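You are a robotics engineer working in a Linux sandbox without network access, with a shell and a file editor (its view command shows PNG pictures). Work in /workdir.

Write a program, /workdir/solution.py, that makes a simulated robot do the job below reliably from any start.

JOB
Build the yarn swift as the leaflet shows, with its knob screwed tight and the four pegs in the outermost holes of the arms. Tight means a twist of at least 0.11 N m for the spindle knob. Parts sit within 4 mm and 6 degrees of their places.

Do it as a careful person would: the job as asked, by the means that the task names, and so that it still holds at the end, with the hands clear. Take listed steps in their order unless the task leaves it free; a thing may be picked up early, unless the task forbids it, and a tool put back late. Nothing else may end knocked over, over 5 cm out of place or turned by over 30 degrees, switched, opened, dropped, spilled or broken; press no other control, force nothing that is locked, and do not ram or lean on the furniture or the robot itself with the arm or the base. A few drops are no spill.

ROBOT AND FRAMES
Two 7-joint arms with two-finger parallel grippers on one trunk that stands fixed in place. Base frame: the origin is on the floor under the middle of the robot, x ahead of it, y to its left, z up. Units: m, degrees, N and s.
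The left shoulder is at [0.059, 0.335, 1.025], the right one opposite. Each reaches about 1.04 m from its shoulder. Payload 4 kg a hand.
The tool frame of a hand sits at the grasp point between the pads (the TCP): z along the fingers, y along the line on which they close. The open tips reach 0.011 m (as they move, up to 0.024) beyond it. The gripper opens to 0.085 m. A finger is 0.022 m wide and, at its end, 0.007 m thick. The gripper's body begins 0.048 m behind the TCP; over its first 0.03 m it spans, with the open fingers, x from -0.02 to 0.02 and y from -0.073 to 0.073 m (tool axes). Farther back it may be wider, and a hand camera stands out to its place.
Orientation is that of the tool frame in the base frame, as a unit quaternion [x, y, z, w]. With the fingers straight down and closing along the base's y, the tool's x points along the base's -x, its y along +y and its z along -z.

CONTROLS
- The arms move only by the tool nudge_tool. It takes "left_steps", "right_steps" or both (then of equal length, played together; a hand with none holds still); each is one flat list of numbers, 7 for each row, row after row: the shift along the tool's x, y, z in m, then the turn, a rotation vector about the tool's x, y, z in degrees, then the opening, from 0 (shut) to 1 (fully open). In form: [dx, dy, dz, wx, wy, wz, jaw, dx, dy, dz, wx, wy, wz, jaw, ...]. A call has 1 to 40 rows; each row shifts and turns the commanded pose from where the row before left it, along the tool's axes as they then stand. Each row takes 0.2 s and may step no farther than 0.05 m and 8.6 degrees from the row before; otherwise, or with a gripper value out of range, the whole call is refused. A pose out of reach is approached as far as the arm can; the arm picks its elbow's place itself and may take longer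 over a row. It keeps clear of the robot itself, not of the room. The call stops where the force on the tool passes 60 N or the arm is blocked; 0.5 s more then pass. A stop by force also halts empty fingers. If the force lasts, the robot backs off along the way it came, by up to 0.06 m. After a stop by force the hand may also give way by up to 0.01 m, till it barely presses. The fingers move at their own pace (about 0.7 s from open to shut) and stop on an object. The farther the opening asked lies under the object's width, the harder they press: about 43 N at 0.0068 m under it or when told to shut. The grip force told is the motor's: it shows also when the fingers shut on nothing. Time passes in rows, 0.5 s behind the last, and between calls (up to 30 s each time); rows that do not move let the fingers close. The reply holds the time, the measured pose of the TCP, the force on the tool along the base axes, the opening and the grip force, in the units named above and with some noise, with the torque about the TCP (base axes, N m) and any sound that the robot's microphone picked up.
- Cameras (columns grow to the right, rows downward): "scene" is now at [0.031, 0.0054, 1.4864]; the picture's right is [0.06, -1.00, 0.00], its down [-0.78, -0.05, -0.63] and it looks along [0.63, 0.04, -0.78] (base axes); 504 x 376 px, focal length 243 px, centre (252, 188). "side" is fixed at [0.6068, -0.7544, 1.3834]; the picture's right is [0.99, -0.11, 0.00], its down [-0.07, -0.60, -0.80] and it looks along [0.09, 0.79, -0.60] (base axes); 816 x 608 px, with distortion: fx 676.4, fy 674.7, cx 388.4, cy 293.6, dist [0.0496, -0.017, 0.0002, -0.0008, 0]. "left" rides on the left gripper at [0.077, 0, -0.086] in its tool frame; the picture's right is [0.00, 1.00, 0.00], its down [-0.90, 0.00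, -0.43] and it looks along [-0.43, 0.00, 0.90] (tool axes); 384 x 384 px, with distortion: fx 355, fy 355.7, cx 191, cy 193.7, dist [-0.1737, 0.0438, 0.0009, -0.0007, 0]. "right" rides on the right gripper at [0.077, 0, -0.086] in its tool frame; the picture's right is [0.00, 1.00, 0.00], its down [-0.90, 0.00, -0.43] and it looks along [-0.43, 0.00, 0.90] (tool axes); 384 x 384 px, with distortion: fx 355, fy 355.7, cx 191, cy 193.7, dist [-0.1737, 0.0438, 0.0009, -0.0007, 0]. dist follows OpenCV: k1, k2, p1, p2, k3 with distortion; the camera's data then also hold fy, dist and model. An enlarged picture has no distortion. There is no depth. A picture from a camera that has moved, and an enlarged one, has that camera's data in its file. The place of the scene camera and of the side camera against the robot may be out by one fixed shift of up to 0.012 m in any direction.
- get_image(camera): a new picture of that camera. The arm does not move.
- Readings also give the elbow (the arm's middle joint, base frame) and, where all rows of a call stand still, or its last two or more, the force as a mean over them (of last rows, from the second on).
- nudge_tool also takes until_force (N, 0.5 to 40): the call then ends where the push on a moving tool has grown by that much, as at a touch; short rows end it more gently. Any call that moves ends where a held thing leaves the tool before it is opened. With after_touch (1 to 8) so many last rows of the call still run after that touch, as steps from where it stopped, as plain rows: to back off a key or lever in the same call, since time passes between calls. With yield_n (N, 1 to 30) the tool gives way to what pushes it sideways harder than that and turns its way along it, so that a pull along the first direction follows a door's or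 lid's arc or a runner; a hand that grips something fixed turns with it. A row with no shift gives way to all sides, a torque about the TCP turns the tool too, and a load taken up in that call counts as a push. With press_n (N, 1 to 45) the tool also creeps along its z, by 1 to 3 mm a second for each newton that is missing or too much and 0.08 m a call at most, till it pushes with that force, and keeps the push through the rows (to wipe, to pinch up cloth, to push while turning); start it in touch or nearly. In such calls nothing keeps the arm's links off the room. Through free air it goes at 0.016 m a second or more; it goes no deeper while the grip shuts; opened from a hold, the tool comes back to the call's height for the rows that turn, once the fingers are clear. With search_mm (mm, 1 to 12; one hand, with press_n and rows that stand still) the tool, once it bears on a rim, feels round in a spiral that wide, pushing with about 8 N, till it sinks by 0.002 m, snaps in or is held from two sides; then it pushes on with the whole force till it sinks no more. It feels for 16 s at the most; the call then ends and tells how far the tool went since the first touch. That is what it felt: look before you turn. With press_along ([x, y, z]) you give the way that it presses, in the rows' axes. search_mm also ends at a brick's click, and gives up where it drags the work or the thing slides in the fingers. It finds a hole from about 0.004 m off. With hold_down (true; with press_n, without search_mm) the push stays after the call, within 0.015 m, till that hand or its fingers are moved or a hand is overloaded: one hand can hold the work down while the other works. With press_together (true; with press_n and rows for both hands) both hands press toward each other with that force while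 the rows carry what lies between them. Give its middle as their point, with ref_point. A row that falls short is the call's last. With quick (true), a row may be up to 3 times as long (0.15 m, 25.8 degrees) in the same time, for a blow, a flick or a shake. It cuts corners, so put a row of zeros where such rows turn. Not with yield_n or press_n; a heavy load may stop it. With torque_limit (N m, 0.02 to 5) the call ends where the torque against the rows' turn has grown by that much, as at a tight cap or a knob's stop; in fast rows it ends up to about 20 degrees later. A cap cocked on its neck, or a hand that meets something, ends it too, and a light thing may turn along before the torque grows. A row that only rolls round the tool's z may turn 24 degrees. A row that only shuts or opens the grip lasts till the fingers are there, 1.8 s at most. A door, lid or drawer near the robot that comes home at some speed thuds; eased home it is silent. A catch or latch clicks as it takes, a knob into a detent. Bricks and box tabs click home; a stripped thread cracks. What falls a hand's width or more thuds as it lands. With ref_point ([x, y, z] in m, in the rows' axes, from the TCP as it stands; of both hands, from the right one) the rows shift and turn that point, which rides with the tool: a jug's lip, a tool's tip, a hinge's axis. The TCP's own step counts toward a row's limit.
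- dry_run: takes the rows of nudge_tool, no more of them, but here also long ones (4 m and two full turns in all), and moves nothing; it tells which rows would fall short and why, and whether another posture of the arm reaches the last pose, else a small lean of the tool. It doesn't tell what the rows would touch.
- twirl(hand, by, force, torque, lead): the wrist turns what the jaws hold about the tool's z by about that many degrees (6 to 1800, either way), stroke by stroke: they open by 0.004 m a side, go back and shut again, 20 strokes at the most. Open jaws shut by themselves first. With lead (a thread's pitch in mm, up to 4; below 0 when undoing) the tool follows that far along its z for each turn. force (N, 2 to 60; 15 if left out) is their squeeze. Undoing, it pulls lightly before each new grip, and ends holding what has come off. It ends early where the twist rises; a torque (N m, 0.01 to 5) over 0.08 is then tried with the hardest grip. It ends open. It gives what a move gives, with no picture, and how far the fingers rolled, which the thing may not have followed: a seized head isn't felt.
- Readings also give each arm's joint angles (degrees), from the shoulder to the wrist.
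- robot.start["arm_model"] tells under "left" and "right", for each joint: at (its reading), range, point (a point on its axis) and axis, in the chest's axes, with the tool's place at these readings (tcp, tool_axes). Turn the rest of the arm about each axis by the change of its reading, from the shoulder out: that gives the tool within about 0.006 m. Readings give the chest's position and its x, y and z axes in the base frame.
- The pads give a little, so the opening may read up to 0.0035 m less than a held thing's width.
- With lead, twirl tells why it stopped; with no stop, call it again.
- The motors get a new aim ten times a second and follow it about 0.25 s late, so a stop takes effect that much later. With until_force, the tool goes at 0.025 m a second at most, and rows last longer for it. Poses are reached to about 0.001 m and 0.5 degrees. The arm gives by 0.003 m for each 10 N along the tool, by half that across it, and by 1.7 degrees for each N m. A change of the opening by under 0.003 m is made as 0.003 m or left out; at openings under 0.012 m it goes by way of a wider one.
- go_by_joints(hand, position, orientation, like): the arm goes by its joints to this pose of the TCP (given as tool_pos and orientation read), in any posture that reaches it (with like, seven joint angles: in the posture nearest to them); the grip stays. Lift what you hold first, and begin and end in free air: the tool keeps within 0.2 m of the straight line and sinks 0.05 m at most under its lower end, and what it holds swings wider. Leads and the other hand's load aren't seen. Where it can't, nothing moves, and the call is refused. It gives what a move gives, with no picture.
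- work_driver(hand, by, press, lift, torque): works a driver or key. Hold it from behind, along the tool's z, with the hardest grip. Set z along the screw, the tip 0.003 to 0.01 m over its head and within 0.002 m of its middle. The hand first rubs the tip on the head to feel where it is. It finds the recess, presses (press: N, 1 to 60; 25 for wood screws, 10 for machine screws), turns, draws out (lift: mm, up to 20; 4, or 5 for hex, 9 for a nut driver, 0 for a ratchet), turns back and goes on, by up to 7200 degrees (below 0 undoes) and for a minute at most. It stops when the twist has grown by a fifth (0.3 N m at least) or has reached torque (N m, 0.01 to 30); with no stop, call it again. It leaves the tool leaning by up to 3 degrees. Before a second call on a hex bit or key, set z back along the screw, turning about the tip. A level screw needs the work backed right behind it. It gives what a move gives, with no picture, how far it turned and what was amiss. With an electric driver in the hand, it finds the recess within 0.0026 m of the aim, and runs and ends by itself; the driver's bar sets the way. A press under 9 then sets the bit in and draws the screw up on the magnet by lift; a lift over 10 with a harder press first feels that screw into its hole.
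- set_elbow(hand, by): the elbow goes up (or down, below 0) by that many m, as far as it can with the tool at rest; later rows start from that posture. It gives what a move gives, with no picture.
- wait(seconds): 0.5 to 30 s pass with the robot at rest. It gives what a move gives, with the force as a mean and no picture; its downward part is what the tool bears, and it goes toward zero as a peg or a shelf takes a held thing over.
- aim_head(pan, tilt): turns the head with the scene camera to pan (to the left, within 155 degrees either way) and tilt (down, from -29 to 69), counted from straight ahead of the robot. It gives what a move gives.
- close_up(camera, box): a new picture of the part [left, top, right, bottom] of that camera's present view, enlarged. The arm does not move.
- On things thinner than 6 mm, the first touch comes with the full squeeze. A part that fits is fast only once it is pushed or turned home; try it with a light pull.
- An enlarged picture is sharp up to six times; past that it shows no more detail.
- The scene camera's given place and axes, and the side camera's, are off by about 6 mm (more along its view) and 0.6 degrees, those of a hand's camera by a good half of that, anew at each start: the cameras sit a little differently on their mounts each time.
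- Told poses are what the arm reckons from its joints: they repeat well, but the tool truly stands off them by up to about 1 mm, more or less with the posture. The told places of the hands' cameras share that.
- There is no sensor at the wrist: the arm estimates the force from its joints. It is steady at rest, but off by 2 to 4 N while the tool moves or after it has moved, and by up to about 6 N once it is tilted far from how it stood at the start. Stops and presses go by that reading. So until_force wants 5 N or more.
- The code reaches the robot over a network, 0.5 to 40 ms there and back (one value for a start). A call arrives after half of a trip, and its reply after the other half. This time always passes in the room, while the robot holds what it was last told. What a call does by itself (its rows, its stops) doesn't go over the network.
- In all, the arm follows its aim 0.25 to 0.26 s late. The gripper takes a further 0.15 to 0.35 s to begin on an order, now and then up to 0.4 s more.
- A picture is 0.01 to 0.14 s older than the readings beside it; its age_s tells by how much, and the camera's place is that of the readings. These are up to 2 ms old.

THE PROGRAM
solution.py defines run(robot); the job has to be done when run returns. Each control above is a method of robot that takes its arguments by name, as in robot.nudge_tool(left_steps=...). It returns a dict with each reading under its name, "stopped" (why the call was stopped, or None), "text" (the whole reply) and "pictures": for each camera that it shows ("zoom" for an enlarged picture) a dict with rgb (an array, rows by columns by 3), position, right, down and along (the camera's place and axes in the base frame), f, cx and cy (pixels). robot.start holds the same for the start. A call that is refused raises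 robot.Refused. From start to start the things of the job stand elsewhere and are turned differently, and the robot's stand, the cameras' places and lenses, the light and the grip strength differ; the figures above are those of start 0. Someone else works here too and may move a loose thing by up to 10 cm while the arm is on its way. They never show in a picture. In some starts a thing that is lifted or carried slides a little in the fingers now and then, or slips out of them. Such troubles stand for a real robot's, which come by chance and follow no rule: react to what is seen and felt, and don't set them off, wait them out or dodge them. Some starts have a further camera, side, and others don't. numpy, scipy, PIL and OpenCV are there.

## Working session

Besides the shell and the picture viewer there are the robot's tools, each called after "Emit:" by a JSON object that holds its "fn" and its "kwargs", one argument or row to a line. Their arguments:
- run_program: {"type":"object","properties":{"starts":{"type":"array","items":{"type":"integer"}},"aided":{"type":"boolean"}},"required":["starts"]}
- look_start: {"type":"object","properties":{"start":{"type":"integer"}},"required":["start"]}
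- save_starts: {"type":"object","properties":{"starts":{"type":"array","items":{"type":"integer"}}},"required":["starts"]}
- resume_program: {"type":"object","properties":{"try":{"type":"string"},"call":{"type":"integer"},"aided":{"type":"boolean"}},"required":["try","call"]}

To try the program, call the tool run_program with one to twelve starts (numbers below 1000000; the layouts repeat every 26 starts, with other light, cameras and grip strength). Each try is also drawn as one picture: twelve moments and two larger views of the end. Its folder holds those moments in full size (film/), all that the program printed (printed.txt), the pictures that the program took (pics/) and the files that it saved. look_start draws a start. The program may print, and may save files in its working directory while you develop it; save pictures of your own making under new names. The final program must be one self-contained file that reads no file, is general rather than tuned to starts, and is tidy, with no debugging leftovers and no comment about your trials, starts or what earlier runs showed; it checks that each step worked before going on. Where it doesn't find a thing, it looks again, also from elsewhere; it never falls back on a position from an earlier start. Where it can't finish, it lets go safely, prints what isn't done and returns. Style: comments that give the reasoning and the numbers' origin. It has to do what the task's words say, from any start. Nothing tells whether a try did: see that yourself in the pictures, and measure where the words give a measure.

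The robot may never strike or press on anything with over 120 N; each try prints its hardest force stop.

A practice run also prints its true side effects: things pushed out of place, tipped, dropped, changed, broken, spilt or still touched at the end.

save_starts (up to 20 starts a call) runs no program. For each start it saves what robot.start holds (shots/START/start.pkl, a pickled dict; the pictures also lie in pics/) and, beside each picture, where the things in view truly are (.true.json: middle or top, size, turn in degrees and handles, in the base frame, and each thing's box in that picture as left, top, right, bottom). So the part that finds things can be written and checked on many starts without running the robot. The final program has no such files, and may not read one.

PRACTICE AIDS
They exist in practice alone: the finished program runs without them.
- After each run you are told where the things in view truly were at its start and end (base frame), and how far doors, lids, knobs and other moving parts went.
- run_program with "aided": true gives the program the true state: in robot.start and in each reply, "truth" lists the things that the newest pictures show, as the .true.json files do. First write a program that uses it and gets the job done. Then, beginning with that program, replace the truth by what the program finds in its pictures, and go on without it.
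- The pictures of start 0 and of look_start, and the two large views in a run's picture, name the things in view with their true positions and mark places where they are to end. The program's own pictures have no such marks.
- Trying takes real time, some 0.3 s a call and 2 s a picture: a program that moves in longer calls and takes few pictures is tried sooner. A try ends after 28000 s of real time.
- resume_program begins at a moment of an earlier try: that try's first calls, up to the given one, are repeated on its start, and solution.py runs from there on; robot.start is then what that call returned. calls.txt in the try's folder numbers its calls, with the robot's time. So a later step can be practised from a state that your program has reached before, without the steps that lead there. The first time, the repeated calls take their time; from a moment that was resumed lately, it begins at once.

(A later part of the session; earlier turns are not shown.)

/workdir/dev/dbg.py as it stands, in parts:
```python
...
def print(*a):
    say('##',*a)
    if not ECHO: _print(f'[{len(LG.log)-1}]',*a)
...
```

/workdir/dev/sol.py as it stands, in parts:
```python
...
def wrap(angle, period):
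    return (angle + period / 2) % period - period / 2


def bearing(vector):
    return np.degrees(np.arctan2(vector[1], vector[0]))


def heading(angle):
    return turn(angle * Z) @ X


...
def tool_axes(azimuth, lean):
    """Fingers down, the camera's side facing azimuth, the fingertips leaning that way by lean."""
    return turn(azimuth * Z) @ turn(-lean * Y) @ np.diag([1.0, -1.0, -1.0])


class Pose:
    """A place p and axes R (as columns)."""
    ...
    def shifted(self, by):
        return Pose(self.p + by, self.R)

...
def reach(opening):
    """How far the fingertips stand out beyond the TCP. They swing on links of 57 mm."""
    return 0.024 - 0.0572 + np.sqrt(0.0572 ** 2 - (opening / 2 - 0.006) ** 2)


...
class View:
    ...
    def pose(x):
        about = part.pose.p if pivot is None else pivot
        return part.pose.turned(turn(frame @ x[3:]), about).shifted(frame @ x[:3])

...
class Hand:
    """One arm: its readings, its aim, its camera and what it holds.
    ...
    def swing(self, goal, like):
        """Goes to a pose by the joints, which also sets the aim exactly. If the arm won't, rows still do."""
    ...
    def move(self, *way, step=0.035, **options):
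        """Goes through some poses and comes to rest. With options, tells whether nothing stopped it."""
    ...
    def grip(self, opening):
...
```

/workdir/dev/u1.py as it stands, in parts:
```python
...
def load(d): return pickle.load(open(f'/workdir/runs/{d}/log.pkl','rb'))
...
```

```bash
cd /workdir && cat dev/dbg.py dev/build.sh dev/d.sh dev/show.py dev/replay.py dev/u1.py dev/u3.py; ls runs | tail -20; ls runs/021_start13
```

```text
# ---- development only
import pickle as _pk, time as _time, traceback as _tb, os as _os
np.set_printoptions(precision=2,suppress=True,linewidth=170)
REPLAY=None; UPTO=0; STOP_AT_TROUBLE=False
class Logger:
    def __init__(s,robot,old=None,upto=0):
        s.robot=robot; s.Refused=getattr(robot,'Refused',ValueError); s.old=old; s.upto=upto
        s.start=old[0][2] if old else robot.start; s.log=[('start',{},s.start)]; s.truth=[]; s.clock=0; s.last=s.start
    def __getattr__(s,name):
        def call(**kw):
            n=len(s.log)
            if s.old and n<=s.upto:
                if n>=len(s.old): raise SystemExit('log ended')
                if s.old[n][0]!=name:
                    if name=='dry_run': return {'text':'every row is in reach'}
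                    while s.old[n][0]=='dry_run': s.log.append(s.old[n]); n+=1
                    if s.old[n][0]!=name: raise SystemExit(f'replay differs at {n}: {name} for {s.old[n][0]}')
                packed=s.old[n][2]; r=dict(packed)
                if r.get('pictures'): r['pictures']={k:dict(v,rgb=cv2.imdecode(v['rgb'],1)) for k,v in r['pictures'].items()}
            else:
                r=getattr(s.robot,name)(**kw); packed=dict(r)
                if r.get('pictures'): packed['pictures']={k:dict(v,rgb=cv2.imencode('.png',v['rgb'])[1]) for k,v in r['pictures'].items()}
            s.log.append((name,kw,packed)); s.clock=r.get('clock',s.clock)
            if 'left_force' in r: s.last=r
            if r.get('pictures') and 'truth' in r: t=r['truth']; s.truth=t['things'] if isinstance(t,dict) else t
            if r.get('stopped'): say('   stop:',r['stopped'][:70])
            if name=='dry_run' and 'every row' not in r['text']: say('   dry:',r['text'][:110])
            for k in r:
                if 'sound' in k or 'heard' in k: say('   SOUND',r[k]); _print(f'[{len(s.log)-1}] sound',r[k])
            return r
        return call
LG=None; DETAIL=[]
def say(*a):
    t=' '.join(str(x) for x in a); DETAIL.append(f'[{len(LG.log)-1} {LG.clock:.0f}s] {t}')
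    if ECHO: _print(DETAIL[-1])
ECHO=False; _print=print
def print(*a):
    say('##',*a)
    if not ECHO: _print(f'[{len(LG.log)-1}]',*a)
_NAMES={FOOT:'spindle foot',CROSS:'cross foot',ARM:'swift arm',SPACER:'spindle spacer',WASHER:'nylon washer',KNOB:'spindle knob',PEG:'yarn peg',Tip:'spindle foot'}
def versus(part,pose=None):
    pose=pose or part.pose; k=part.kind; ts=[t for t in LG.truth if t['name']==_NAMES[k]]; o=f"{getattr(k,'name','tip')} {np.round(pose.p*1000,1)} tilt {Part(k,pose).tilt:.1f} q {part.trust:.2f}"
    if isinstance(k,Bar): o+=f' yaw {Part(k,pose).yaw:.1f}'
    if ts:
        off=Z*{FOOT:-.037,PEG:.008,Tip:.049}.get(k,0); t=min(ts,key=lambda t:norm(t['centre']+off-pose.p))
        o+=f" | err {np.round((pose.p-t['centre']-off)*1000,1)} tilt {t['tilt']}"+(f" yaw {t['yaw']}" if isinstance(k,Bar) else '')
    return o
def after(cls,name,fn):
    f=getattr(cls,name)
    def g(*a,**k):
        r=f(*a,**k); fn(r,*a,**k); return r
    setattr(cls,name,g)
after(Hand,'check_hold',lambda r,h,*e,**k:say('  hold',versus(h.held,h.pose*h.held.pose),'in hand',h.held.pose.p*1000))
after(Hand,'feel',lambda r,h,g,**k:say('  feel',r,(h.pose.p-g.p.round(3))*1000,'F',LG.last[h.name+'_force']))
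after(Hand,'calibrate',lambda r,h:say('  mount',r,(h.mount.p-CAMERA.p)*1000))
after(Hand,'twirl',lambda r,h,**k:say('  twirl',LG.last.get('fingers rolled'),h.pose.p*1000,h.opening))
after(Builder,'inspect',lambda r,*a:say('  inspect',versus(r)))
after(Builder,'sight_target',lambda r,*a:say('  target',versus(r[0])))
after(Builder,'plan',lambda r,b,p,*a:say('  plan',versus(p),r and (r[0].name,round(float(bearing(np.cross(Z,r[1].R[:,1])))),round(float(np.degrees(np.arcsin(r[1].R[2,0])))),round(r[3],3),'->',round(float(bearing(np.cross(Z,r[2].R[:,1])))),round(float(np.degrees(np.arcsin(r[2].R[2,0])))))))
after(Builder,'put_down',lambda r,*a,**k:say('  put down',versus(r)))
after(Builder,'confirm',lambda r,b,k,s:say('== confirm',k.name,r))
after(Hand,'search',lambda r,h:say('  search',LG.last.get('the '+h.name+' tool went since the first touch')))
after(Builder,'follow_swift',lambda r,b:say('  swift',*[versus(p) for p in b.table.built if p.kind in(FOOT,ARM) and not p.flipped]))
after(Table,'take_stock',lambda r,b,*s:say('  stock',' '.join(f"{p.kind.name[:3]}{'v'*int(p.flipped)}{p.pose.p[0]*1000:.0f},{p.pose.p[1]*1000:.0f}"+(f"/{p.tilt:.0f}" if p.tilt>1 else '')+(f"({p.trust:.2f})" if p.trust<.75 else '') for p in b.loose)))
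_run=run
def run(robot):
    global LG
    LG=Logger(robot,_pk.load(open(REPLAY,'rb')) if REPLAY else None,UPTO)
    try: _run(LG)
    except Exception: _print(_tb.format_exc()[-400:])
    finally:
        if robot is not None:
            _pk.dump(LG.log,open('log.pkl','wb')); open('detail.txt','w').write('\n'.join(DETAIL)+'\n')
        _print('calls',len(LG.log),'clock',LG.clock,'cpu %.0f'%_time.process_time())
#!/bin/bash
cd /workdir; cat src/[a-z]_*.py > dev/sol.py
if [ -n "$1" ]; then cat dev/sol.py "$@" > solution.py; else cp dev/sol.py solution.py; fi
#!/bin/bash
# d.sh run from to [exclude-regex]
awk -F'[][ ]' -v a=$2 -v b=$3 '$2>=a && $2<=b' /workdir/runs/$1/detail.txt | grep -Ev "${4:-feel True}" | sed -E 's/ +/ /g; s/\[ /[/g; s/ \]/]/g; s/ [0-9]+s\]/]/' | cut -c1-${W:-165}
# usage: show.py rundir call... -> pics/m.png ; lists calls when given a range a:b with -l
import sys,pickle,cv2,numpy as np
d=sys.argv[1]; log=pickle.load(open(f'/workdir/runs/{d}/log.pkl','rb'))
args=sys.argv[2:]; listing='-l' in args; args=[a for a in args if a!='-l']
calls=[]
for a in args:
    if ':' in a: x,y=a.split(':'); calls+=range(int(x),min(int(y)+1,len(log)))
    else: calls.append(int(a))
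ims=[]
for c in calls:
    n,kw,r=log[c]
    if listing:
        h='left' if ('left_steps' in kw or kw.get('hand')=='left' or kw.get('camera')=='left') else 'right'
        print(c,n,h,f"{r.get('clock',0):.1f}",r.get(h+'_tool_pos'),r.get(h+'_opening'),r.get(h+'_force'),{k:(len(v)//7 if 'steps' in k else v) for k,v in kw.items() if k not in('hand','camera','like','orientation')},(r.get('stopped') or '')[:40],[r[k] for k in r if 'sound' in k])
    if n in('close_up','get_image'):
        for k,v in r['pictures'].items():
            im=cv2.imdecode(v['rgb'],1)[...,::-1]; im=cv2.resize(im,(384,384)).copy(); cv2.putText(im,str(c),(4,18),0,.6,(0,0,255),2); ims.append(im)
if ims:
    cols=min(4,len(ims)); ims+=[ims[0]*0]*(-len(ims)%cols)
    cv2.imwrite('/workdir/pics/m.png',np.vstack([np.hstack(ims[i:i+cols]) for i in range(0,len(ims),cols)]))
# replay.py run hookfile : runs the run's own solution.py offline on its log with extra hooks
import sys,io,contextlib
d=sys.argv[1]; src=open(f'/workdir/runs/{d}/solution.py').read()
g={'__name__':'sol'}
exec(compile(src+f"\nREPLAY='/workdir/runs/{d}/log.pkl'; UPTO=10**9\n"+open(sys.argv[2]).read(),'sol','exec'),g)
try: g['run'](None)
except SystemExit as e: print(e)
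import sys; sys.path.insert(0,'/workdir/dev')
from sol import *
import pickle
np.set_printoptions(precision=2,suppress=True,linewidth=170)
def load(d): return pickle.load(open(f'/workdir/runs/{d}/log.pkl','rb'))
def view_at(log,c,mount=None):
    n,kw,r=log[c]; h=kw['camera']; p=dict(r['pictures']['zoom']); p['rgb']=cv2.imdecode(p['rgb'],1)
    k=c
    while h+'_tool_pos' not in log[k][2]: k-=1
    q=log[k][2]; pose=Pose(q[h+'_tool_pos'],Rotation.from_quat(q[h+'_orientation']).as_matrix())
    return View(p,pose,mount or CAMERA,q[h+'_opening'])
if __name__=='__main__':
    log=load('020_start0')
    print(log[0][2]['arm_model']['left']['range'], log[0][2]['arm_model']['right']['range'])
    # pad/finger brightness across full pictures
    for d in('020_start0','020_start6'):
        log=load(d); out=[]
        for c,(n,kw,r) in enumerate(log):
            if n=='close_up' and kw['box']==[0,0,384,384] and kw['camera']=='right':
                v=view_at(log,c); v.mask(None); r_,g,b=np.log(v.rgb+4).transpose(2,0,1); t=np.dstack([g,r_-g,b-g])
                out.append((c,round(float(v.camera.p[2]),2),np.median(t[v.free&(g>np.median(g[v.free]))],0)))
        for o in out[::3]: print(*o,end=' | ')
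        print()
    log=load('020_start0'); print([l for l in open('/workdir/runs/020_start0/detail.txt') if 'mount' in l])
def truth(log,c,name):
    t=log[c][2]['truth']; t=t['things'] if isinstance(t,dict) else t
    return [(x['centre'],x['yaw'],x['tilt']) for x in t if name in x['name']]
from u1 import *
import time
# offline: first survey + plans for the whole sequence on logged overview pictures
class Fake:
    Refused=ValueError
    def __init__(s,st): s.start=st
    def dry_run(s,**k): return {'text':'every row is in reach'}
ims=[]
for d in sys.argv[1:]:
    log=load(d); b=Builder(Fake(log[0][2])); T=b.table
    for c,(n,kw,r) in enumerate(log[:37]):
        if n=='close_up' and kw['box']==[0,0,384,384]:
            v=view_at(log,c); t=time.process_time(); T.take_stock(v,lambda p:v,None); print(c,'%.1fs'%(time.process_time()-t),end=' ')
    T.note_rack(); print([(p.kind.name,(p.pose.p*1000).round().tolist(),round(p.tilt)) for p in T.loose])
    ims.append(np.uint8(T.bare.clip(0,1)*255).T[::-1,::-1])
    foot=Pose([.635,-.03,.752],turn(90*Z))
    def show(part,seat):
        t=time.process_time(); r=b.plan(part,seat,GRIPS[part.kind],b.hands)
        f=lambda R:(round(float(bearing(np.cross(Z,R[:,1])))),round(float(np.degrees(np.arcsin(R[2,0])))))
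        print(part.kind.name,r and (r[0].name,f(r[1].R),f(r[2].R),r[3]),'%.1fs'%(time.process_time()-t),end=' | ')
        T.loose.remove(part); T.built.append(Part(part.kind,seat))
    first=lambda k:min([p for p in T.loose if p.kind is k],key=lambda p:p.pose.p[0])
    show(first(FOOT),foot)
    for k,f,a,h in STACK:
        p=first(k); p.pose=Pose(p.pose.p,turn(p.yaw*Z)@turn(180*f*X)) if k is ARM else p.pose
        show(p,Pose(foot.p+h*Z,turn((90+a)*Z)@turn(180*f*X)))
    for hole in b.holes(): show(first(PEG),peg_seat(*hole))
    print()
cv2.imwrite('/workdir/pics/m.png',cv2.resize(np.vstack(ims),None,fx=2,fy=2,interpolation=0))
013_start21
013_start5
013_start6
013_start8
013_start9
014_start0
015_start0
016_start0
017_start0
018_start0
019_start0
020_start0
020_start6
020_start9
021_start0
021_start11
021_start13
021_start18
021_start6
021_start9
calls.txt
detail.txt
film
film.png
log.pkl
pics
printed.txt
solution.py
```

```bash
cd /workdir && cat runs/021_start13/printed.txt | head -50; echo ------; cat runs/021_start18/printed.txt | head -60; echo -----; cat runs/021_start6/printed.txt | head -40
```

```text
[110] cross foot: it is not on its seat
[453] sound thud
[453] peg: it slipped out of the fingers
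[612] peg: it is no longer where it was
[836] sound thud
[836] peg: it slipped out of the fingers
[893] peg: the fingers have no room to grip it
[943] peg: the fingers have no room to grip it
[993] peg: the fingers have no room to grip it
[1043] peg: the fingers have no room to grip it
[1092] peg: the fingers have no room to grip it
[1142] peg: the fingers have no room to grip it
[1192] peg: the fingers have no room to grip it
[1192] Gave up at: peg. Not built in: 1 x peg.
calls 1194 clock 1310.5 cpu 133
------
[112] cross foot: it is not on its seat
[409] peg: it slipped out of the fingers
[445] peg: the fingers have no room to grip it
[533] peg: the fingers have no room to grip it
[577] peg: the fingers have no room to grip it
[649] peg: the fingers have no room to grip it
[677] peg: the fingers have no room to grip it
[724] peg: it is not on its seat
[756] peg: the swift is no longer where it was
[814] peg: the fingers have no room to grip it
[851] peg: the fingers have no room to grip it
[917] peg: the fingers have no room to grip it
[943] peg: the fingers have no room to grip it
[969] peg: the fingers have no room to grip it
[995] peg: the fingers have no room to grip it
[1021] peg: the fingers have no room to grip it
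[1047] peg: the fingers have no room to grip it
[1073] peg: the fingers have no room to grip it
[1099] peg: the fingers have no room to grip it
[1099] Gave up at: peg. Not built in: 1 x peg.
calls 1101 clock 1358.5 cpu 185
-----
[608] peg: it is not on its seat
[641] peg: the swift is no longer where it was
[700] peg: it is not on its seat
[740] peg: it does not go down to its seat
[742] sound thud, thud, thud
[792] peg: it does not go down to its seat
[846] sound thud
[851] peg: it is not on its seat
[902] peg: the fingers have no room to grip it
[955] peg: the fingers have no room to grip it
[955] Gave up at: peg. Not built in: 1 x peg.
calls 957 clock 1465.9 cpu 107
```

```bash
cd /workdir && dev/d.sh 021_start13 420 480; echo ...; dev/d.sh 021_start13 800 895
```

```text
[421] hold peg [528.7 83.1 862.3] tilt 0.2 q 0.92 | err [-0.3 0.1 0.3] tilt 0 in hand [-7.33 -0.02 33.21]
[424] hold peg [528.3 82.5 855.8] tilt 0.2 q 0.95 | err [-0.7 -0.5 -0.2] tilt 0 in hand [-7.2 -0.01 33.04]
[432] inspect peg [528.4 82.5 855.9] tilt 0.2 q 1.00 | err [-0.6 -0.5 -0.1] tilt 0
[432] == confirm peg True
[439] stock peg671,-305 peg785,-305 peg728,-305
[440] plan peg [670.9 -304.7 799.7] tilt 0.0 q 1.00 | err [-1.1 0.3 -0.3] tilt 0 ('right', 0, 34, 0.036, '->', 15, 34)
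[445] plan peg [671.2 -304.7 800.8] tilt 0.0 q 1.00 | err [-0.8 0.3 0.8] tilt 0 ('right', 0, 34, 0.036, '->', 15, 34)
[452] hold peg [672. -304.5 840.5] tilt 0.7 q 1.00 | err [-1. 0.5 0.5] tilt 1 in hand [-12.66 -0.13 30.78]
[453] stop: stopped in row 8 (right hand): the held thing left the tool; the comma
[453] SOUND thud
[453] ## peg: it slipped out of the fingers
[460] stock peg728,-307 peg557,-244/86 peg785,-306
[463] swift spindle foot [638.8 -27.3 752.3] tilt 0.0 q 1.00 yaw 89.5 | err [-1.2 -0.3 0.3] tilt 0 yaw -91.0 arm [638.6 -26.6 809.4] tilt 0.0 q 0.90 yaw 135.2 | err 
[469] inspect peg [752.3 82.3 856.3] tilt 2.4 q 0.00 | err [223.3 -0.7 0.3] tilt 0
[469] == confirm peg False
[478] stock peg729,-305 peg785,-306 peg559,-244/89
[478] plan peg [559.3 -243.5 753.5] tilt 88.8 q 0.89 | err [-7.7 3.5 -2.5] tilt 90 None
[479] plan peg [635. 325. 747.9] tilt 90.0 q 1.00 | err [106. 242. -108.1] tilt 0 ('left', 0, 50, 0.036, '->', 90, -40)
[479] plan peg [635. -210. 747.9] tilt 90.0 q 1.00 | err [68. 37. -8.1] tilt 90 None
[480] plan peg [635. 345. 747.9] tilt 90.0 q 1.00 | err [106. 262. -108.1] tilt 0 ('left', 45, 50, 0.036, '->', 90, -40)
[480] plan peg [635. -465. 747.9] tilt 90.0 q 1.00 | err [-94. -160. -52.1] tilt 0 None
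...
[800] hold peg [568.8 -118.4 889.3] tilt 1.3 q 0.92 | err [0.8 1.6 0.3] tilt 1 in hand [1.81 0.18 29.42]
[803] hold peg [530.7 -95.2 889.9] tilt 2.9 q 0.88 | err [0.7 1.8 -0.1] tilt 1 in hand [2.45 0.23 28.9]
[803] target arm [639.4 -26.7 807.3] tilt 0.9 q 0.77 yaw -134.5 | err [-0.6 0.3 -1.7] tilt 0 yaw -45.0
[807] hold peg [530.7 -137.5 864.4] tilt 1.7 q 0.84 | err [0.7 0.5 0.4] tilt 2 in hand [1.95 0.17 29.38]
[810] hold peg [530.7 -137.5 857.4] tilt 2.4 q 0.63 | err [0.7 0.5 0.4] tilt 2 in hand [1.81 0.17 29.28]
[818] inspect peg [530.3 -136.8 857.1] tilt 0.5 q 1.00 | err [-0.7 0.2 0.1] tilt 0
[818] == confirm peg True
[822] stock peg785,-305
[823] plan peg [784.9 -304.5 800.1] tilt 0.0 q 1.00 | err [-1.1 0.5 0.1] tilt 0 ('right', 0, 22, 0.036, '->', 0, 22)
[828] plan peg [785.6 -304.7 800.8] tilt 0.0 q 1.00 | err [-0.4 0.3 0.8] tilt 0 ('right', 0, 22, 0.036, '->', 0, 22)
[835] hold peg [785.6 -303.9 839.4] tilt 0.2 q 0.91 | err [-0.4 0.1 -0.6] tilt 0 in hand [-7.47 0.1 33.9]
[836] stop: stopped in row 7 (right hand): the held thing left the tool; the comma
[836] SOUND thud
[836] ## peg: it slipped out of the fingers
[843] stock peg713,-145/88
[846] swift spindle foot [639. -27. 752.3] tilt 0.0 q 1.00 yaw 89.5 | err [-1. -0. 0.3] tilt 0 yaw -91.0 arm [638.8 -26.4 809.4] tilt 0.0 q 0.90 yaw 135.3 | err [-1.
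[851] inspect peg [746. -135.4 858.5] tilt 1.1 q 0.00 | err [28. 16.6 102.5] tilt 90
[851] == confirm peg False
[857] stock peg713,-145/89
[857] plan peg [712.8 -145.4 753.4] tilt 88.9 q 0.92 | err [-5.2 6.6 -2.6] tilt 90 None
[857] plan peg [635. 325. 747.9] tilt 90.0 q 1.00 | err [106. 242. -108.1] tilt 0 None
[857] plan peg [635. -210. 747.9] tilt 90.0 q 1.00 | err [-83. -58. -8.1] tilt 90 None
[858] plan peg [635. 345. 747.9] tilt 90.0 q 1.00 | err [106. 262. -108.1] tilt 0 ('right', 45, 50, 0.036, '->', -90, -40)
[859] plan peg [635. -465. 747.9] tilt 90.0 q 1.00 | err [-83. -313. -8.1] tilt 90 ('right', 45, 50, 0.036, '->', -90, -40)
[859] plan peg [635. 345. 747.9] tilt 90.0 q 1.00 | err [106. 262. -108.1] tilt 0 None
[860] plan peg [635. -465. 747.9] tilt 90.0 q 1.00 | err [-83. -313. -8.1] tilt 90 ('right', -45, 50, 0.036, '->', -90, -40)
[861] plan peg [635. 350. 747.9] tilt 90.0 q 1.00 | err [106. 267. -108.1] tilt 0 ('right', 90, 50, 0.036, '->', -90, -40)
[862] plan peg [545. -260. 747.9] tilt 90.0 q 1.00 | err [14. -123. -109.1] tilt 0 ('right', 90, 50, 0.023, '->', -90, -40)
[862] plan peg [635. 350. 747.9] tilt 90.0 q 1.00 | err [106. 267. -108.1] tilt 0 None
[862] plan peg [545. -260. 747.9] tilt 90.0 q 1.00 | err [14. -123. -109.1] tilt 0 None
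[863] dry: left hand would fall short: row 4, 5 (row 4: the arm would meet the other arm; short by 0.047 m and 3.0 degree
[864] dry: left hand would fall short: row 4, 5 (row 4: the arm would meet the other arm; short by 0.049 m and 5.0 degree
[865] dry: left hand would fall short: row 4, 5 (row 4: the arm would meet the other arm; short by 0.044 m and 1.0 degree
[866] dry: left hand would fall short: row 4, 5 (row 4: the arm would meet the other arm; short by 0.051 m and 7.0 degree
[867] dry: left hand would fall short: row 4, 5 (row 4: the arm would meet the other arm; short by 0.042 m and 0.0 degree
[868] dry: left hand would fall short: row 4, 5 (row 4: the arm would meet the other arm; short by 0.04 m and 1.0 degrees
[869] dry: left hand would fall short: row 4, 5 (row 4: the arm would meet the other arm; short by 0.054 m and 8.0 degree
[870] dry: left hand would fall short: row 4, 5 (row 4: the arm would meet the other arm; short by 0.047 m and 3.0 degree
[871] dry: left hand would fall short: row 4, 5 (row 4: the arm would meet the other arm; short by 0.037 m and 2.0 degree
[872] dry: left hand would fall short: row 4, 5 (row 4: the arm would meet the other arm; short by 0.058 m and 11.0 degre
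[873] dry: left hand would fall short: row 4, 5 (row 4: the arm would meet the other arm; short by 0.056 m and 4.0 degree
[874] dry: left hand would fall short: row 4, 5 (row 4: the arm would meet the other arm; short by 0.049 m and 5.0 degree
[875] dry: left hand would fall short: row 4, 5 (row 4: the arm would meet the other arm; short by 0.044 m and 1.0 degree
[876] dry: left hand would fall short: row 4, 5 (row 4: the arm would meet the other arm; short by 0.063 m and 14.0 degre
[877] dry: left hand would fall short: row 4, 5 (row 4: the arm would meet the other arm; short by 0.036 m and 3.0 degree
[878] dry: left hand would fall short: row 4, 5 (row 4: the arm would meet the other arm; short by 0.059 m and 5.0 degree
[879] dry: left hand would fall short: row 4, 5 (row 4: the arm would meet the other arm; short by 0.053 m and 2.0 degree
[880] dry: left hand would fall short: row 4, 5 (row 4: the arm would meet the other arm; short by 0.051 m and 7.0 degree
[881] dry: left hand would fall short: row 4, 5 (row 4: the arm would meet the other arm; short by 0.042 m and 0.0 degree
[882] dry: left hand would fall short: row 4, 5 (row 4: the arm would meet the other arm; short by 0.069 m and 18.0 degre
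[883] dry: left hand would fall short: row 4, 5 (row 4: the arm would meet the other arm; short by 0.034 m and 4.0 degree
[884] dry: left hand would fall short: row 4, 5 (row 4: the arm would meet the other arm; short by 0.063 m and 8.0 degree
[885] dry: left hand would fall short: row 4, 5 (row 4: the arm would meet the other arm; short by 0.051 m and 0.0 degree
[886] dry: left hand would fall short: row 4, 5 (row 4: the arm would meet the other arm; short by 0.04 m and 1.0 degrees
[887] dry: left hand would fall short: row 4, 5 (row 4: the arm would meet the other arm; short by 0.054 m and 8.0 degree
[888] dry: left hand would fall short: row 4, 5 (row 4: the arm would meet the other arm; short by 0.047 m and 3.0 degree
[889] dry: left hand would fall short: row 4, 5 (row 4: the arm would meet the other arm; short by 0.066 m and 10.0 degre
[890] dry: left hand would fall short: row 4, 5 (row 4: the arm would meet the other arm; short by 0.048 m and 2.0 degree
[891] dry: left hand would fall short: row 4, 5 (row 4: the arm would meet the other arm; short by 0.037 m and 2.0 degree
[892] dry: left hand would fall short: row 4, 5 (row 4: the arm would meet the other arm; short by 0.058 m and 11.0 degre
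[892] plan peg [635. 325. 793.] tilt 0.0 q 1.00 | err [106. 242. -63.] tilt 0 None
[893] plan peg [635. -210. 793.] tilt 0.0 q 1.00 | err [-83. -58. 37.] tilt 90 ('right', 0, 22, 0.036, '->', 0, 22)
[893] plan peg [712.8 -145.4 753.4] tilt 88.9 q 0.92 | err [-5.2 6.6 -2.6] tilt 90 None
[893] plan peg [712.8 -145.4 753.4] tilt 88.9 q 0.92 | err [-5.2 6.6 -2.6] tilt 90 None
[893] plan peg [712.8 -145.4 753.4] tilt 88.9 q 0.92 | err [-5.2 6.6 -2.6] tilt 90 None
[893] plan peg [712.8 -145.4 753.4] tilt 88.9 q 0.92 | err [-5.2 6.6 -2.6] tilt 90 None
[893] plan peg [712.8 -145.4 753.4] tilt 88.9 q 0.92 | err [-5.2 6.6 -2.6] tilt 90 None
[893] plan peg [712.8 -145.4 753.4] tilt 88.9 q 0.92 | err [-5.2 6.6 -2.6] tilt 90 None
[893] plan peg [712.8 -145.4 753.4] tilt 88.9 q 0.92 | err [-5.2 6.6 -2.6] tilt 90 None
[893] plan peg [712.8 -145.4 753.4] tilt 88.9 q 0.92 | err [-5.2 6.6 -2.6] tilt 90 None
[893] plan peg [712.8 -145.4 753.4] tilt 88.9 q 0.92 | err [-5.2 6.6 -2.6] tilt 90 None
[893] plan peg [712.8 -145.4 753.4] tilt 88.9 q 0.92 | err [-5.2 6.6 -2.6] tilt 90 None
[893] plan peg [712.8 -145.4 753.4] tilt 88.9 q 0.92 | err [-5.2 6.6 -2.6] tilt 90 None
[893] plan peg [712.8 -145.4 753.4] tilt 88.9 q 0.92 | err [-5.2 6.6 -2.6] tilt 90 None
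[893] ## peg: the fingers have no room to grip it
```

View /workdir/runs/021_start13/film.png

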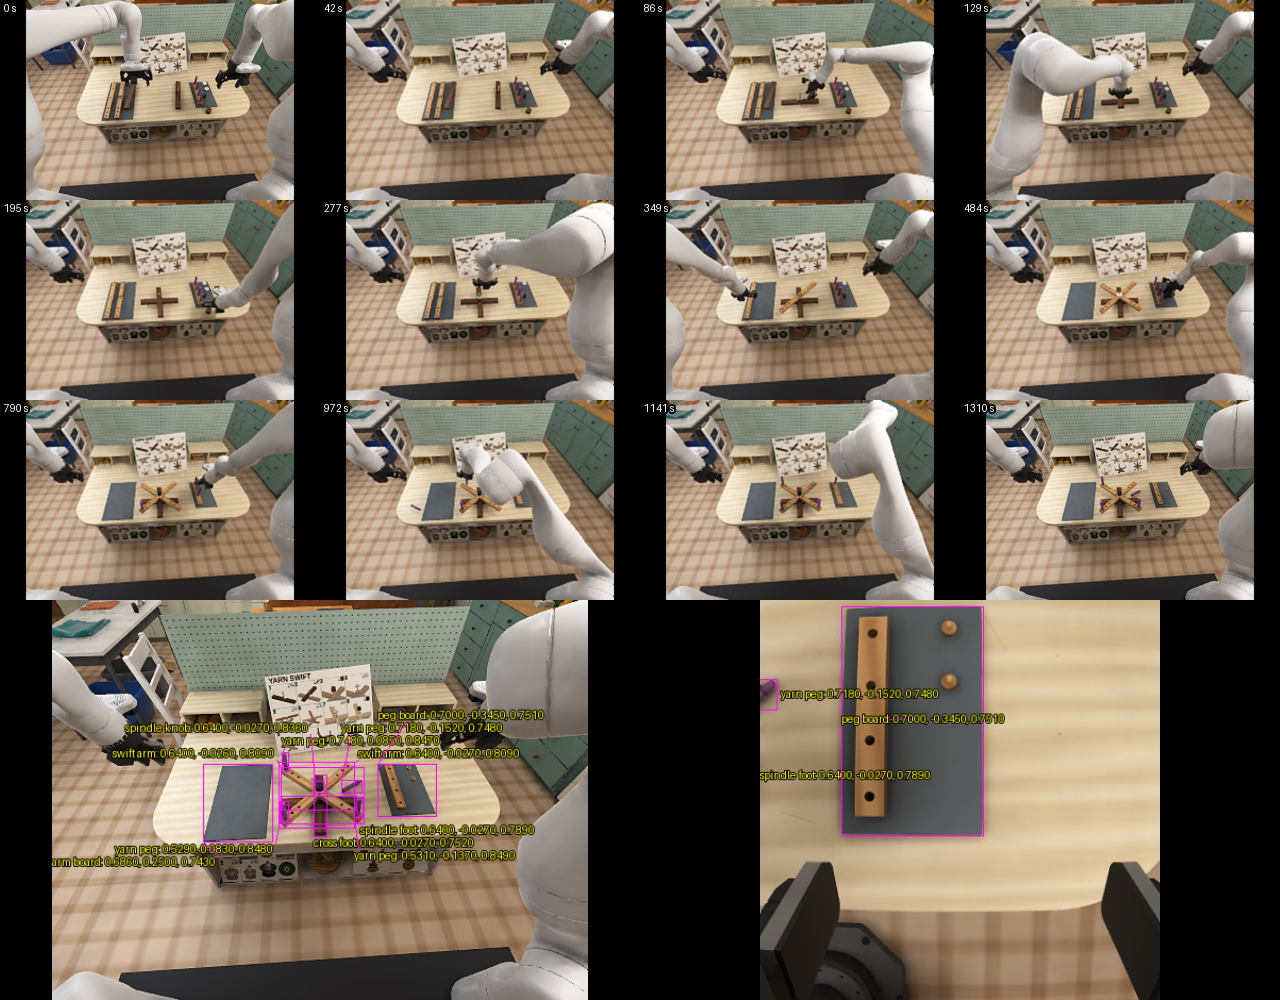

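```bash
cd /workdir && cat > dev/pegs.py <<'EOF'
# pegs.py run [from] [name]: prints the true poses of a kind whenever one changes
import sys,pickle,numpy as np
log=pickle.load(open(f'/workdir/runs/{sys.argv[1]}/log.pkl','rb')); a=int(sys.argv[2]); b=int(sys.argv[3]); name=sys.argv[4] if len(sys.argv)>4 else 'yarn peg'
seen=[]
for c,(n,kw,r) in enumerate(log):
    if not(a<=c<=b) or 'truth' not in r or not r.get('pictures'): continue
    t=r['truth']; t=t['things'] if isinstance(t,dict) else t
    out=[]
    for x in t:
        if x['name']!=name: continue
        v=np.array([*x['centre'],x['tilt']/2000])
        if not any(np.abs(v-s).max()<.0021 for s in seen):
            seen.append(v); out.append(f"{[round(1000*q) for q in x['centre']]}/{x['tilt']:.0f}/y{x['yaw']:.0f}")
    if out: print(c,*out,end=' | ')
print()
EOF
python3 dev/pegs.py 021_start6 380 760; echo; python3 dev/pegs.py 021_start18 380 1000;  dev/d.sh 021_start18 400 447 'feel True|plan peg \[635|dry'
```

```text
382 [615, -205, 792]/0/y-90 [672, -205, 792]/0/y-90 [729, -205, 792]/0/y-90 [786, -205, 792]/0/y-90 | 402 [616, -205, 832]/0/y-90 | 405 [493, 78, 882]/0/y-90 | 408 [493, 122, 882]/0/y-90 | 413 [529, 100, 855]/0/y-90 | 416 [529, 100, 847]/0/y-90 | 444 [672, -205, 832]/0/y-90 | 447 [718, 62, 882]/0/y-75 | 450 [707, 106, 883]/0/y-75 | 455 [748, 94, 855]/0/y-75 | 458 [748, 95, 848]/0/y-75 | 485 [729, -206, 832]/0/y-90 | 488 [485, -141, 884]/0/y-90 | 491 [485, -97, 884]/0/y-90 | 496 [523, -120, 856]/0/y-90 | 499 [523, -120, 847]/0/y-90 | 523 [786, -204, 833]/1/y-90 | 526 [707, -147, 882]/0/y-90 | 529 [707, -103, 882]/0/y-90 | 534 [742, -125, 857]/0/y-90 | 537 [742, -125, 849]/0/y-90 | 587 [748, 95, 887]/1/y-75 | 590 [711, 72, 884]/0/y-75 | 593 [711, 116, 884]/0/y-75 | 634 [563, 126, 848]/1/y152 [500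, -98, 853]/20/y-17 [601, -173, 765]/85/y130 | 637 [590, -152, 748]/90/y-88 | 644 [638, 172, 815]/0/y-75 | 652 [637, 172, 785]/1/y-75 | 679 [639, 172, 825]/0/y-75 | 682 [732, 49, 884]/0/y-30 | 685 [744, 91, 884]/0/y-30 | 690 [775, 62, 856]/0/y-30 [502, -96, 862]/19/y-17 | 693 [774, 62, 848]/0/y-30 | 697 [501, -95, 855]/17/y-17 | 726 [774, 64, 887]/1/y-29 | 729 [736, 39, 883]/0/y-29 | 732 [736, 83, 884]/0/y-29 | 740 [776, 62, 852]/1/y-29 [504, -92, 866]/15/y-18 | 743 [153, 409, 8]/90/y95 [702, 157, 814]/0/y-29 [201, -3, 54]/90/y83 | 751 [146, 482, 8]/90/y-85 [703, 157, 785]/0/y-29 | 

382 [615, -255, 792]/0/y-90 [672, -255, 792]/0/y-90 [729, -255, 792]/0/y-90 [786, -255, 792]/0/y-90 | 408 [616, -256, 832]/0/y-90 | 416 [597, -141, 748]/90/y23 | 476 [672, -255, 832]/0/y-90 | 479 [486, 62, 880]/0/y-90 | 482 [486, 106, 880]/0/y-90 | 487 [523, 84, 857]/0/y-90 | 490 [523, 84, 849]/0/y-90 | 606 [729, -255, 831]/0/y-90 | 609 [712, 58, 878]/0/y-75 | 612 [700, 101, 878]/0/y-75 | 617 [744, 83, 855]/0/y-75 | 620 [744, 83, 846]/0/y-75 | 703 [786, -255, 832]/0/y-90 | 706 [491, -157, 879]/0/y-90 | 709 [491, -113, 879]/0/y-90 | 714 [523, -133, 857]/0/y-90 | 717 [523, -133, 848]/0/y-90 | 749 [535, 88, 848]/0/y-94 [882, 128, 748]/90/y132 [523, -133, 889]/0/y-90 | 752 [895, 113, 748]/90/y-47 | 755 [491, -113, 893]/0/y-91 | 759 [636, 154, 815]/0/y-75 | 767 [636, 155, 785]/0/y-75 | 877 [636, 154, 825]/0/y-75 | 880 [486, -153, 879]/0/y-75 | 883 [487, -109, 879]/0/y-75 | 888 [519, -129, 856]/0/y-75 | 891 [519, -129, 847]/0/y-75 | 
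[401] plan peg [614.6 -255. 800.8] tilt 0.0 q 1.00 | err [-0.4 0. 0.8] tilt 0 ('right', 0, 22, 0.036, '->', 0, 22)
[408] hold peg [615.2 -255.2 840.8] tilt 0.2 q 0.95 | err [-0.8 0.8 0.8] tilt 0 in hand [-6.67 -0.02 32.08]
[409] stop: stopped in row 7 (right hand): the held thing left the tool; the comma
[409] ## peg: it slipped out of the fingers
[416] stock peg671,-256 peg728,-255 peg592,-133/90(0.74) peg584,-116(0.70)
[419] swift spindle foot [631.8 -25. 751.4] tilt 0.0 q 0.97 yaw 91.6 | err [-1.2 -0. -0.6] tilt 0 yaw -88.0 arm [631.2 -24.9 807.6] tilt 0.0 q 0.86 yaw 135.5 | err [
[425] inspect peg [512. 83.1 851.2] tilt 0.5 q 0.00 | err [-85. 224.1 95.2] tilt 90
[425] == confirm peg False
[435] stock peg727,-254 peg671,-254 peg811,-274/79 peg592,-133/90
[435] plan peg [592.3 -132.7 754.1] tilt 89.6 q 0.86 | err [-4.7 8.3 -1.9] tilt 90 None
[436] plan peg [635. -395. 747.9] tilt 90.0 q 1.00 | err [-37. -140. -52.1] tilt 0 ('right', 0, 50, 0.036, '->', -60, -40)
[438] plan peg [635. -415. 747.9] tilt 90.0 q 1.00 | err [-37. -160. -52.1] tilt 0 ('right', 45, 50, 0.036, '->', -60, -40)
[440] plan peg [635. -415. 747.9] tilt 90.0 q 1.00 | err [-37. -160. -52.1] tilt 0 ('right', -45, 50, 0.036, '->', -60, -40)
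[442] plan peg [545. -260. 747.9] tilt 90.0 q 1.00 | err [-52. -119. -8.1] tilt 90 ('right', 90, 50, 0.036, '->', -60, -40)
[443] plan peg [545. -260. 747.9] tilt 90.0 q 1.00 | err [-52. -119. -8.1] tilt 90 None
[445] plan peg [545. -260. 793.] tilt 0.0 q 1.00 | err [-127. -5. -7.] tilt 0 ('right', 0, 22, 0.036, '->', 0, 22)
[445] plan peg [592.3 -132.7 754.1] tilt 89.6 q 0.86 | err [-4.7 8.3 -1.9] tilt 90 None
[445] plan peg [592.3 -132.7 754.1] tilt 89.6 q 0.86 | err [-4.7 8.3 -1.9] tilt 90 None
[445] plan peg [592.3 -132.7 754.1] tilt 89.6 q 0.86 | err [-4.7 8.3 -1.9] tilt 90 None
[445] plan peg [592.3 -132.7 754.1] tilt 89.6 q 0.86 | err [-4.7 8.3 -1.9] tilt 90 None
[445] plan peg [592.3 -132.7 754.1] tilt 89.6 q 0.86 | err [-4.7 8.3 -1.9] tilt 90 None
[445] plan peg [592.3 -132.7 754.1] tilt 89.6 q 0.86 | err [-4.7 8.3 -1.9] tilt 90 None
[445] plan peg [592.3 -132.7 754.1] tilt 89.6 q 0.86 | err [-4.7 8.3 -1.9] tilt 90 None
[445] plan peg [592.3 -132.7 754.1] tilt 89.6 q 0.86 | err [-4.7 8.3 -1.9] tilt 90 None
[445] plan peg [592.3 -132.7 754.1] tilt 89.6 q 0.86 | err [-4.7 8.3 -1.9] tilt 90 None
[445] plan peg [592.3 -132.7 754.1] tilt 89.6 q 0.86 | err [-4.7 8.3 -1.9] tilt 90 None
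[445] plan peg [592.3 -132.7 754.1] tilt 89.6 q 0.86 | err [-4.7 8.3 -1.9] tilt 90 None
[445] plan peg [592.3 -132.7 754.1] tilt 89.6 q 0.86 | err [-4.7 8.3 -1.9] tilt 90 None
[445] ## peg: the fingers have no room to grip it
```

```bash
cd /workdir && python3 - <<'EOF'
import pickle,json,glob,numpy as np
log=pickle.load(open('runs/021_start13/log.pkl','rb'))
for c in range(452,470): 
    n,kw,r=log[c]; print(c,n,kw.get('camera',''),r.get('right_tool_pos'),r.get('right_opening'))
t=log[460][2].get('truth'); t=t['things'] if isinstance(t,dict) else t
print([ (x['name'],x['centre'],x['yaw']) for x in t if 'peg' in x['name']])
names={}
for f in glob.glob('shots/*/**/*.true.json',recursive=True):
    t=json.load(open(f)); t=t['things'] if isinstance(t,dict) else t
    for x in t: names.setdefault(x['name'],set()).add((tuple(x['centre']),tuple(x.get('size',()))))
for k,v in names.items():
    a=np.array([c for c,s in v]); print(k,len(v),a.min(0),a.max(0),list(v)[0][1])
EOF
grep -h "feel" runs/021_start{0,9,11,13}/detail.txt | sed -E 's/.*feel (True|False) \[ *([-0-9.e]+) +([-0-9.e]+).*/\2 \3/' | python3 -c "
import sys,numpy as np
a=np.array([l.split() for l in sys.stdin],float); r=np.hypot(*a.T); print(len(a),np.percentile(r,[25,50,75,90,97,100]))"; sed -n 1,3p runs/021_start13/calls.txt; grep -n "^ *45[5-9]\b" runs/021_start13/calls.txt | cut -c1-120
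```

```text
452 close_up right None None
453 nudge_tool  [0.6964, -0.1509, 0.9272] 0.0
454 nudge_tool  [0.6964, -0.1505, 0.9272] 0.0161
455 nudge_tool  [0.6962, -0.1507, 0.94] 0.0161
456 nudge_tool  [0.6963, -0.1509, 1.0296] 0.0161
457 go_by_joints  [0.6962, -0.1509, 1.0293] 0.0161
458 nudge_tool  [0.6619, -0.1509, 1.0301] 0.0161
459 nudge_tool  [0.6619, -0.1509, 1.0301] 0.0853
460 close_up right None None
461 nudge_tool  [0.6051, -0.0268, 1.0297] 0.0853
462 nudge_tool  [0.6051, -0.0269, 1.0298] 0.0853
463 close_up right None None
464 nudge_tool  [0.5802, -0.3999, 1.03] 0.0853
465 nudge_tool  [0.5802, -0.3998, 1.0299] 0.0853
466 close_up left None None
467 nudge_tool  [0.5802, -0.4, 1.03] 0.0853
468 close_up left None None
469 close_up left None None
[('yarn peg', [0.529, 0.083, 0.848], -90.0), ('yarn peg', [0.567, -0.247, 0.748], 66.0), ('yarn peg', [0.729, -0.305, 0.792], -90.0), ('yarn peg', [0.786, -0.305, 0.792], -90.0), ('peg board', [0.7, -0.345, 0.751], -90.0)]
spindle foot 26 [ 0.678 -0.164  0.789] [0.73  0.098 0.789] (0.26, 0.036, 0.098)
cross foot 25 [0.664 0.168 0.758] [0.751 0.328 0.758] (0.26, 0.036, 0.024)
spindle spacer 26 [ 0.532 -0.385  0.755] [ 0.66  -0.204  0.761] (0.034, 0.034, 0.03)
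nylon washer 12 [ 0.715 -0.385  0.757] [ 0.802 -0.235  0.757] (0.032, 0.032, 0.006)
swift arm 50 [0.66  0.236 0.755] [0.754 0.466 0.755] (0.34, 0.03, 0.018)
yarn peg 24 [ 0.595 -0.305  0.792] [ 0.794 -0.155  0.792] (0.016, 0.016, 0.09)
spindle knob 23 [ 0.53  -0.385  0.751] [ 0.686 -0.162  0.757] (0.03, 0.03, 0.022)
arm board 20 [0.686 0.236 0.743] [0.708 0.4   0.743] (0.2, 0.35, 0.006)
peg board 5 [ 0.68  -0.345  0.751] [ 0.7   -0.195  0.751] (0.15, 0.25, 0.023)
153 [0.2236068  0.41231056 0.6        0.91867126 1.31718389 1.72626765]
1 8.1 s go_by_joints
2 16.3 s go_by_joints
3 18.0 s nudge_tool
455:455 802.6 s nudge_tool
456:456 804.2 s nudge_tool
457:457 804.9 s go_by_joints
458:458 807.0 s nudge_tool
459:459 808.5 s nudge_tool
```

```bash
cd /workdir && cat > dev/x2.py <<'EOF'

import pickle
class Res:
    def __init__(s,robot,old):
        s.robot=robot; s.Refused=robot.Refused; s.start=dict(pickle.load(open(old,'rb'))[0][2]); s.start.update({k:v for k,v in robot.start.items() if k!='pictures'})
    def __getattr__(s,n):
        def f(**k):
            r=getattr(s.robot,n)(**k); s.last=r; return r
        return f
def run(robot):
    R=Res(robot,'/workdir/runs/021_start13/log.pkl'); h=Hand(R,'right')
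    def peg():
        t=R.get_image(camera='scene')['truth']; t=t['things'] if isinstance(t,dict) else t
        x=[x for x in t if x['name']=='yarn peg' and x['tilt']>45][0]; print('  peg',x['centre'],x['yaw'],x['tilt']); return np.array(x['centre']),x['yaw']
    def stroke(way,dist,force,offset=0):
        c,yaw=peg(); d=heading(yaw+way); az=wrap(bearing(d),180)
        Rr=tool_axes(az,0); p=c+0.008*Z+reach(0)*Z+offset*d
        h.move(Pose(p+0.05*Z,Rr)); h.move(Pose(p+0.006*Z,Rr))
        h.move(Pose(p-force*Z,Rr),step=0.002); print('way',way,dist,force,'z',h.pose.p[2]-p[2],R.last['right_force'])
        h.move(h.aim.shifted(d*dist),step=0.004); print('   F',R.last['right_force'],h.pose.p[2]-p[2],'dir',d.round(2))
        h.move(h.aim.shifted(0.006*Z),step=0.002); h.move(h.aim.shifted(0.06*Z)); h.move(Pose([0.6,-0.42,0.9],Rr))
    h.grip(0); h.move(Pose([0.6,-0.42,0.95],tool_axes(0,0)))
    stroke(0,0.03,0.001); stroke(180,0.03,0.002); stroke(-90,0.02,0.001,-0.005); stroke(90,0.02,0.002,-0.005); stroke(30,0.03,0.002)
    peg()
EOF
dev/build.sh dev/x2.py
```

```text
(no output)
```

Emit:
{"fn": "resume_program", "kwargs": {
  "try": "021_start13",
  "call": 459,
  "aided": true
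}}

```text
start 13: the program ran to its end; ended at 879 s after 43 calls; force stops 0; side effects: none; picture: runs/022_start13/film.png
truly, at the start (base frame, m): spindle foot middle [0.698, -0.164, 0.789], turned 172.0 degrees; cross foot middle [0.713, 0.178, 0.758], turned 172.0 degrees; spindle spacer middle [0.536, -0.341, 0.755], turned 61.0 degrees; nylon washer middle [0.735, -0.385, 0.757], turned -90.0 degrees; nylon washer middle [0.795, -0.385, 0.757], turned -90.0 degrees; swift arm middle [0.686, 0.25, 0.755], turned 0.0 degrees; swift arm middle [0.687, 0.316, 0.755], turned 0.0 degrees; yarn peg middle [0.615, -0.305, 0.792], turned -90.0 degrees; yarn peg middle [0.672, -0.305, 0.792], turned -90.0 degrees; yarn peg middle [0.729, -0.305, 0.792], turned -90.0 degrees; yarn peg middle [0.786, -0.305, 0.792], turned -90.0 degrees; spindle knob middle [0.667, -0.346, 0.757], turned -92.0 degrees; peg board middle [0.7, -0.345, 0.751], turned -90.0 degrees; arm board middle [0.686, 0.25, 0.743], turned -90.0 degrees
truly, at the end (base frame, m): spindle foot middle [0.64, -0.027, 0.789], turned -91.0 degrees; cross foot middle [0.64, -0.027, 0.752], turned 178.0 degrees; spindle spacer middle [0.64, -0.027, 0.779], turned 59.0 degrees; nylon washer middle [0.64, -0.027, 0.797], turned -105.0 degrees; nylon washer middle [0.64, -0.027, 0.821], turned -97.0 degrees; swift arm middle [0.64, -0.027, 0.809], turned -45.0 degrees; swift arm middle [0.64, -0.026, 0.809], turned 45.0 degrees; yarn peg middle [0.529, 0.083, 0.848], turned -90.0 degrees; yarn peg middle [0.572, -0.205, 0.748], turned 66.0 degrees; yarn peg middle [0.729, -0.305, 0.792], turned -90.0 degrees; yarn peg middle [0.786, -0.305, 0.792], turned -90.0 degrees; spindle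 knob middle [0.64, -0.027, 0.836], turned -164.0 degrees; peg board middle [0.7, -0.345, 0.751], turned -90.0 degrees; arm board middle [0.686, 0.25, 0.743], turned -90.0 degrees
  peg [0.567, -0.247, 0.748] 66.0 90
way 0 0.03 0.001 z -0.0005844442708197173 [0.6, 0.1, 1.1]
   F [0.8, 0.3, 0.1] -0.0018844442708196851 dir [0.41 0.91 0.  ]
  peg [0.57, -0.236, 0.748] -114.0 90
way 180 0.03 0.002 z -0.0004844442708197283 [0.3, 0.9, 2.8]
   F [1.7, 0.4, 0.7] -0.0012844442708197512 dir [0.41 0.91 0.  ]
  peg [0.576, -0.221, 0.748] 66.0 90
way -90 0.02 0.001 z -0.0005844442708197173 [1.2, 0.0, 1.9]
   F [0.5, 1.0, 2.2] -0.0005844442708197173 dir [ 0.91 -0.41  0.  ]
  peg [0.576, -0.221, 0.748] 66.0 90
way 90 0.02 0.002 z -0.0006844442708197063 [0.1, -0.9, 3.0]
   F [1.3, -1.0, 3.2] -0.0005844442708197173 dir [-0.91  0.41  0.  ]
  peg [0.575, -0.22, 0.748] 66.0 90
way 30 0.03 0.002 z -0.0006844442708197063 [-0.1, 0.7, 3.2]
   F [3.2, 0.1, 2.4] -0.0005844442708197173 dir [-0.1   0.99  0.  ]
  peg [0.572, -0.205, 0.748] 66.0 90
```

```bash
cd /workdir && cat > dev/res.py <<'EOF'

import pickle
class Res:
    def __init__(s,robot,old):
        s.robot=robot; s.Refused=robot.Refused; s.start=dict(pickle.load(open(old,'rb'))[0][2]); s.start.update({k:v for k,v in robot.start.items() if k!='pictures'})
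    def __getattr__(s,n):
        def f(**k):
            r=getattr(s.robot,n)(**k)
            if 'left_force' in r: s.last=r
            return r
        return f
EOF
cat > dev/x2.py <<'EOF'
def run(robot):
    R=Res(robot,'/workdir/runs/021_start13/log.pkl'); h=Hand(R,'right')
    def peg(tag=''):
        t=R.get_image(camera='right')['truth']; t=t['things'] if isinstance(t,dict) else t
        x=[x for x in t if x['name']=='yarn peg' and x['tilt']>45][0]; print('  ',tag,x['centre'],x['yaw'],h.pose.p,R.last['right_force']); return np.array(x['centre']),x['yaw']
    def stroke(d,dist,force,offset=0):
        c,yaw=peg('before'); d=heading(d); az=wrap(bearing(d),180)
        Rr=tool_axes(az,0); p=c+0.008*Z+reach(0)*Z+offset*d
        h.move(Pose(p+0.05*Z,Rr)); h.swing(h.aim,h.joints); h.move(Pose(p+0.006*Z,Rr))
        h.move(Pose(p-force*Z,Rr),step=0.002); peg('down')
        for i in range(2): h.move(h.aim.shifted(d*dist/2),step=0.004); peg('moved')
        h.move(h.aim.shifted(0.008*Z),step=0.002); peg('lifted'); h.move(h.aim.shifted(0.03*Z)); print()
    h.grip(0); h.move(Pose([0.57,-0.25,0.9],tool_axes(0,0)))
    stroke(-24,0.02,0.002,-0.005); stroke(156,0.02,0.004,-0.005); stroke(66,0.04,0.004,-0.02)
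    peg()
EOF
dev/build.sh dev/res.py dev/x2.py
```

```text
(no output)
```

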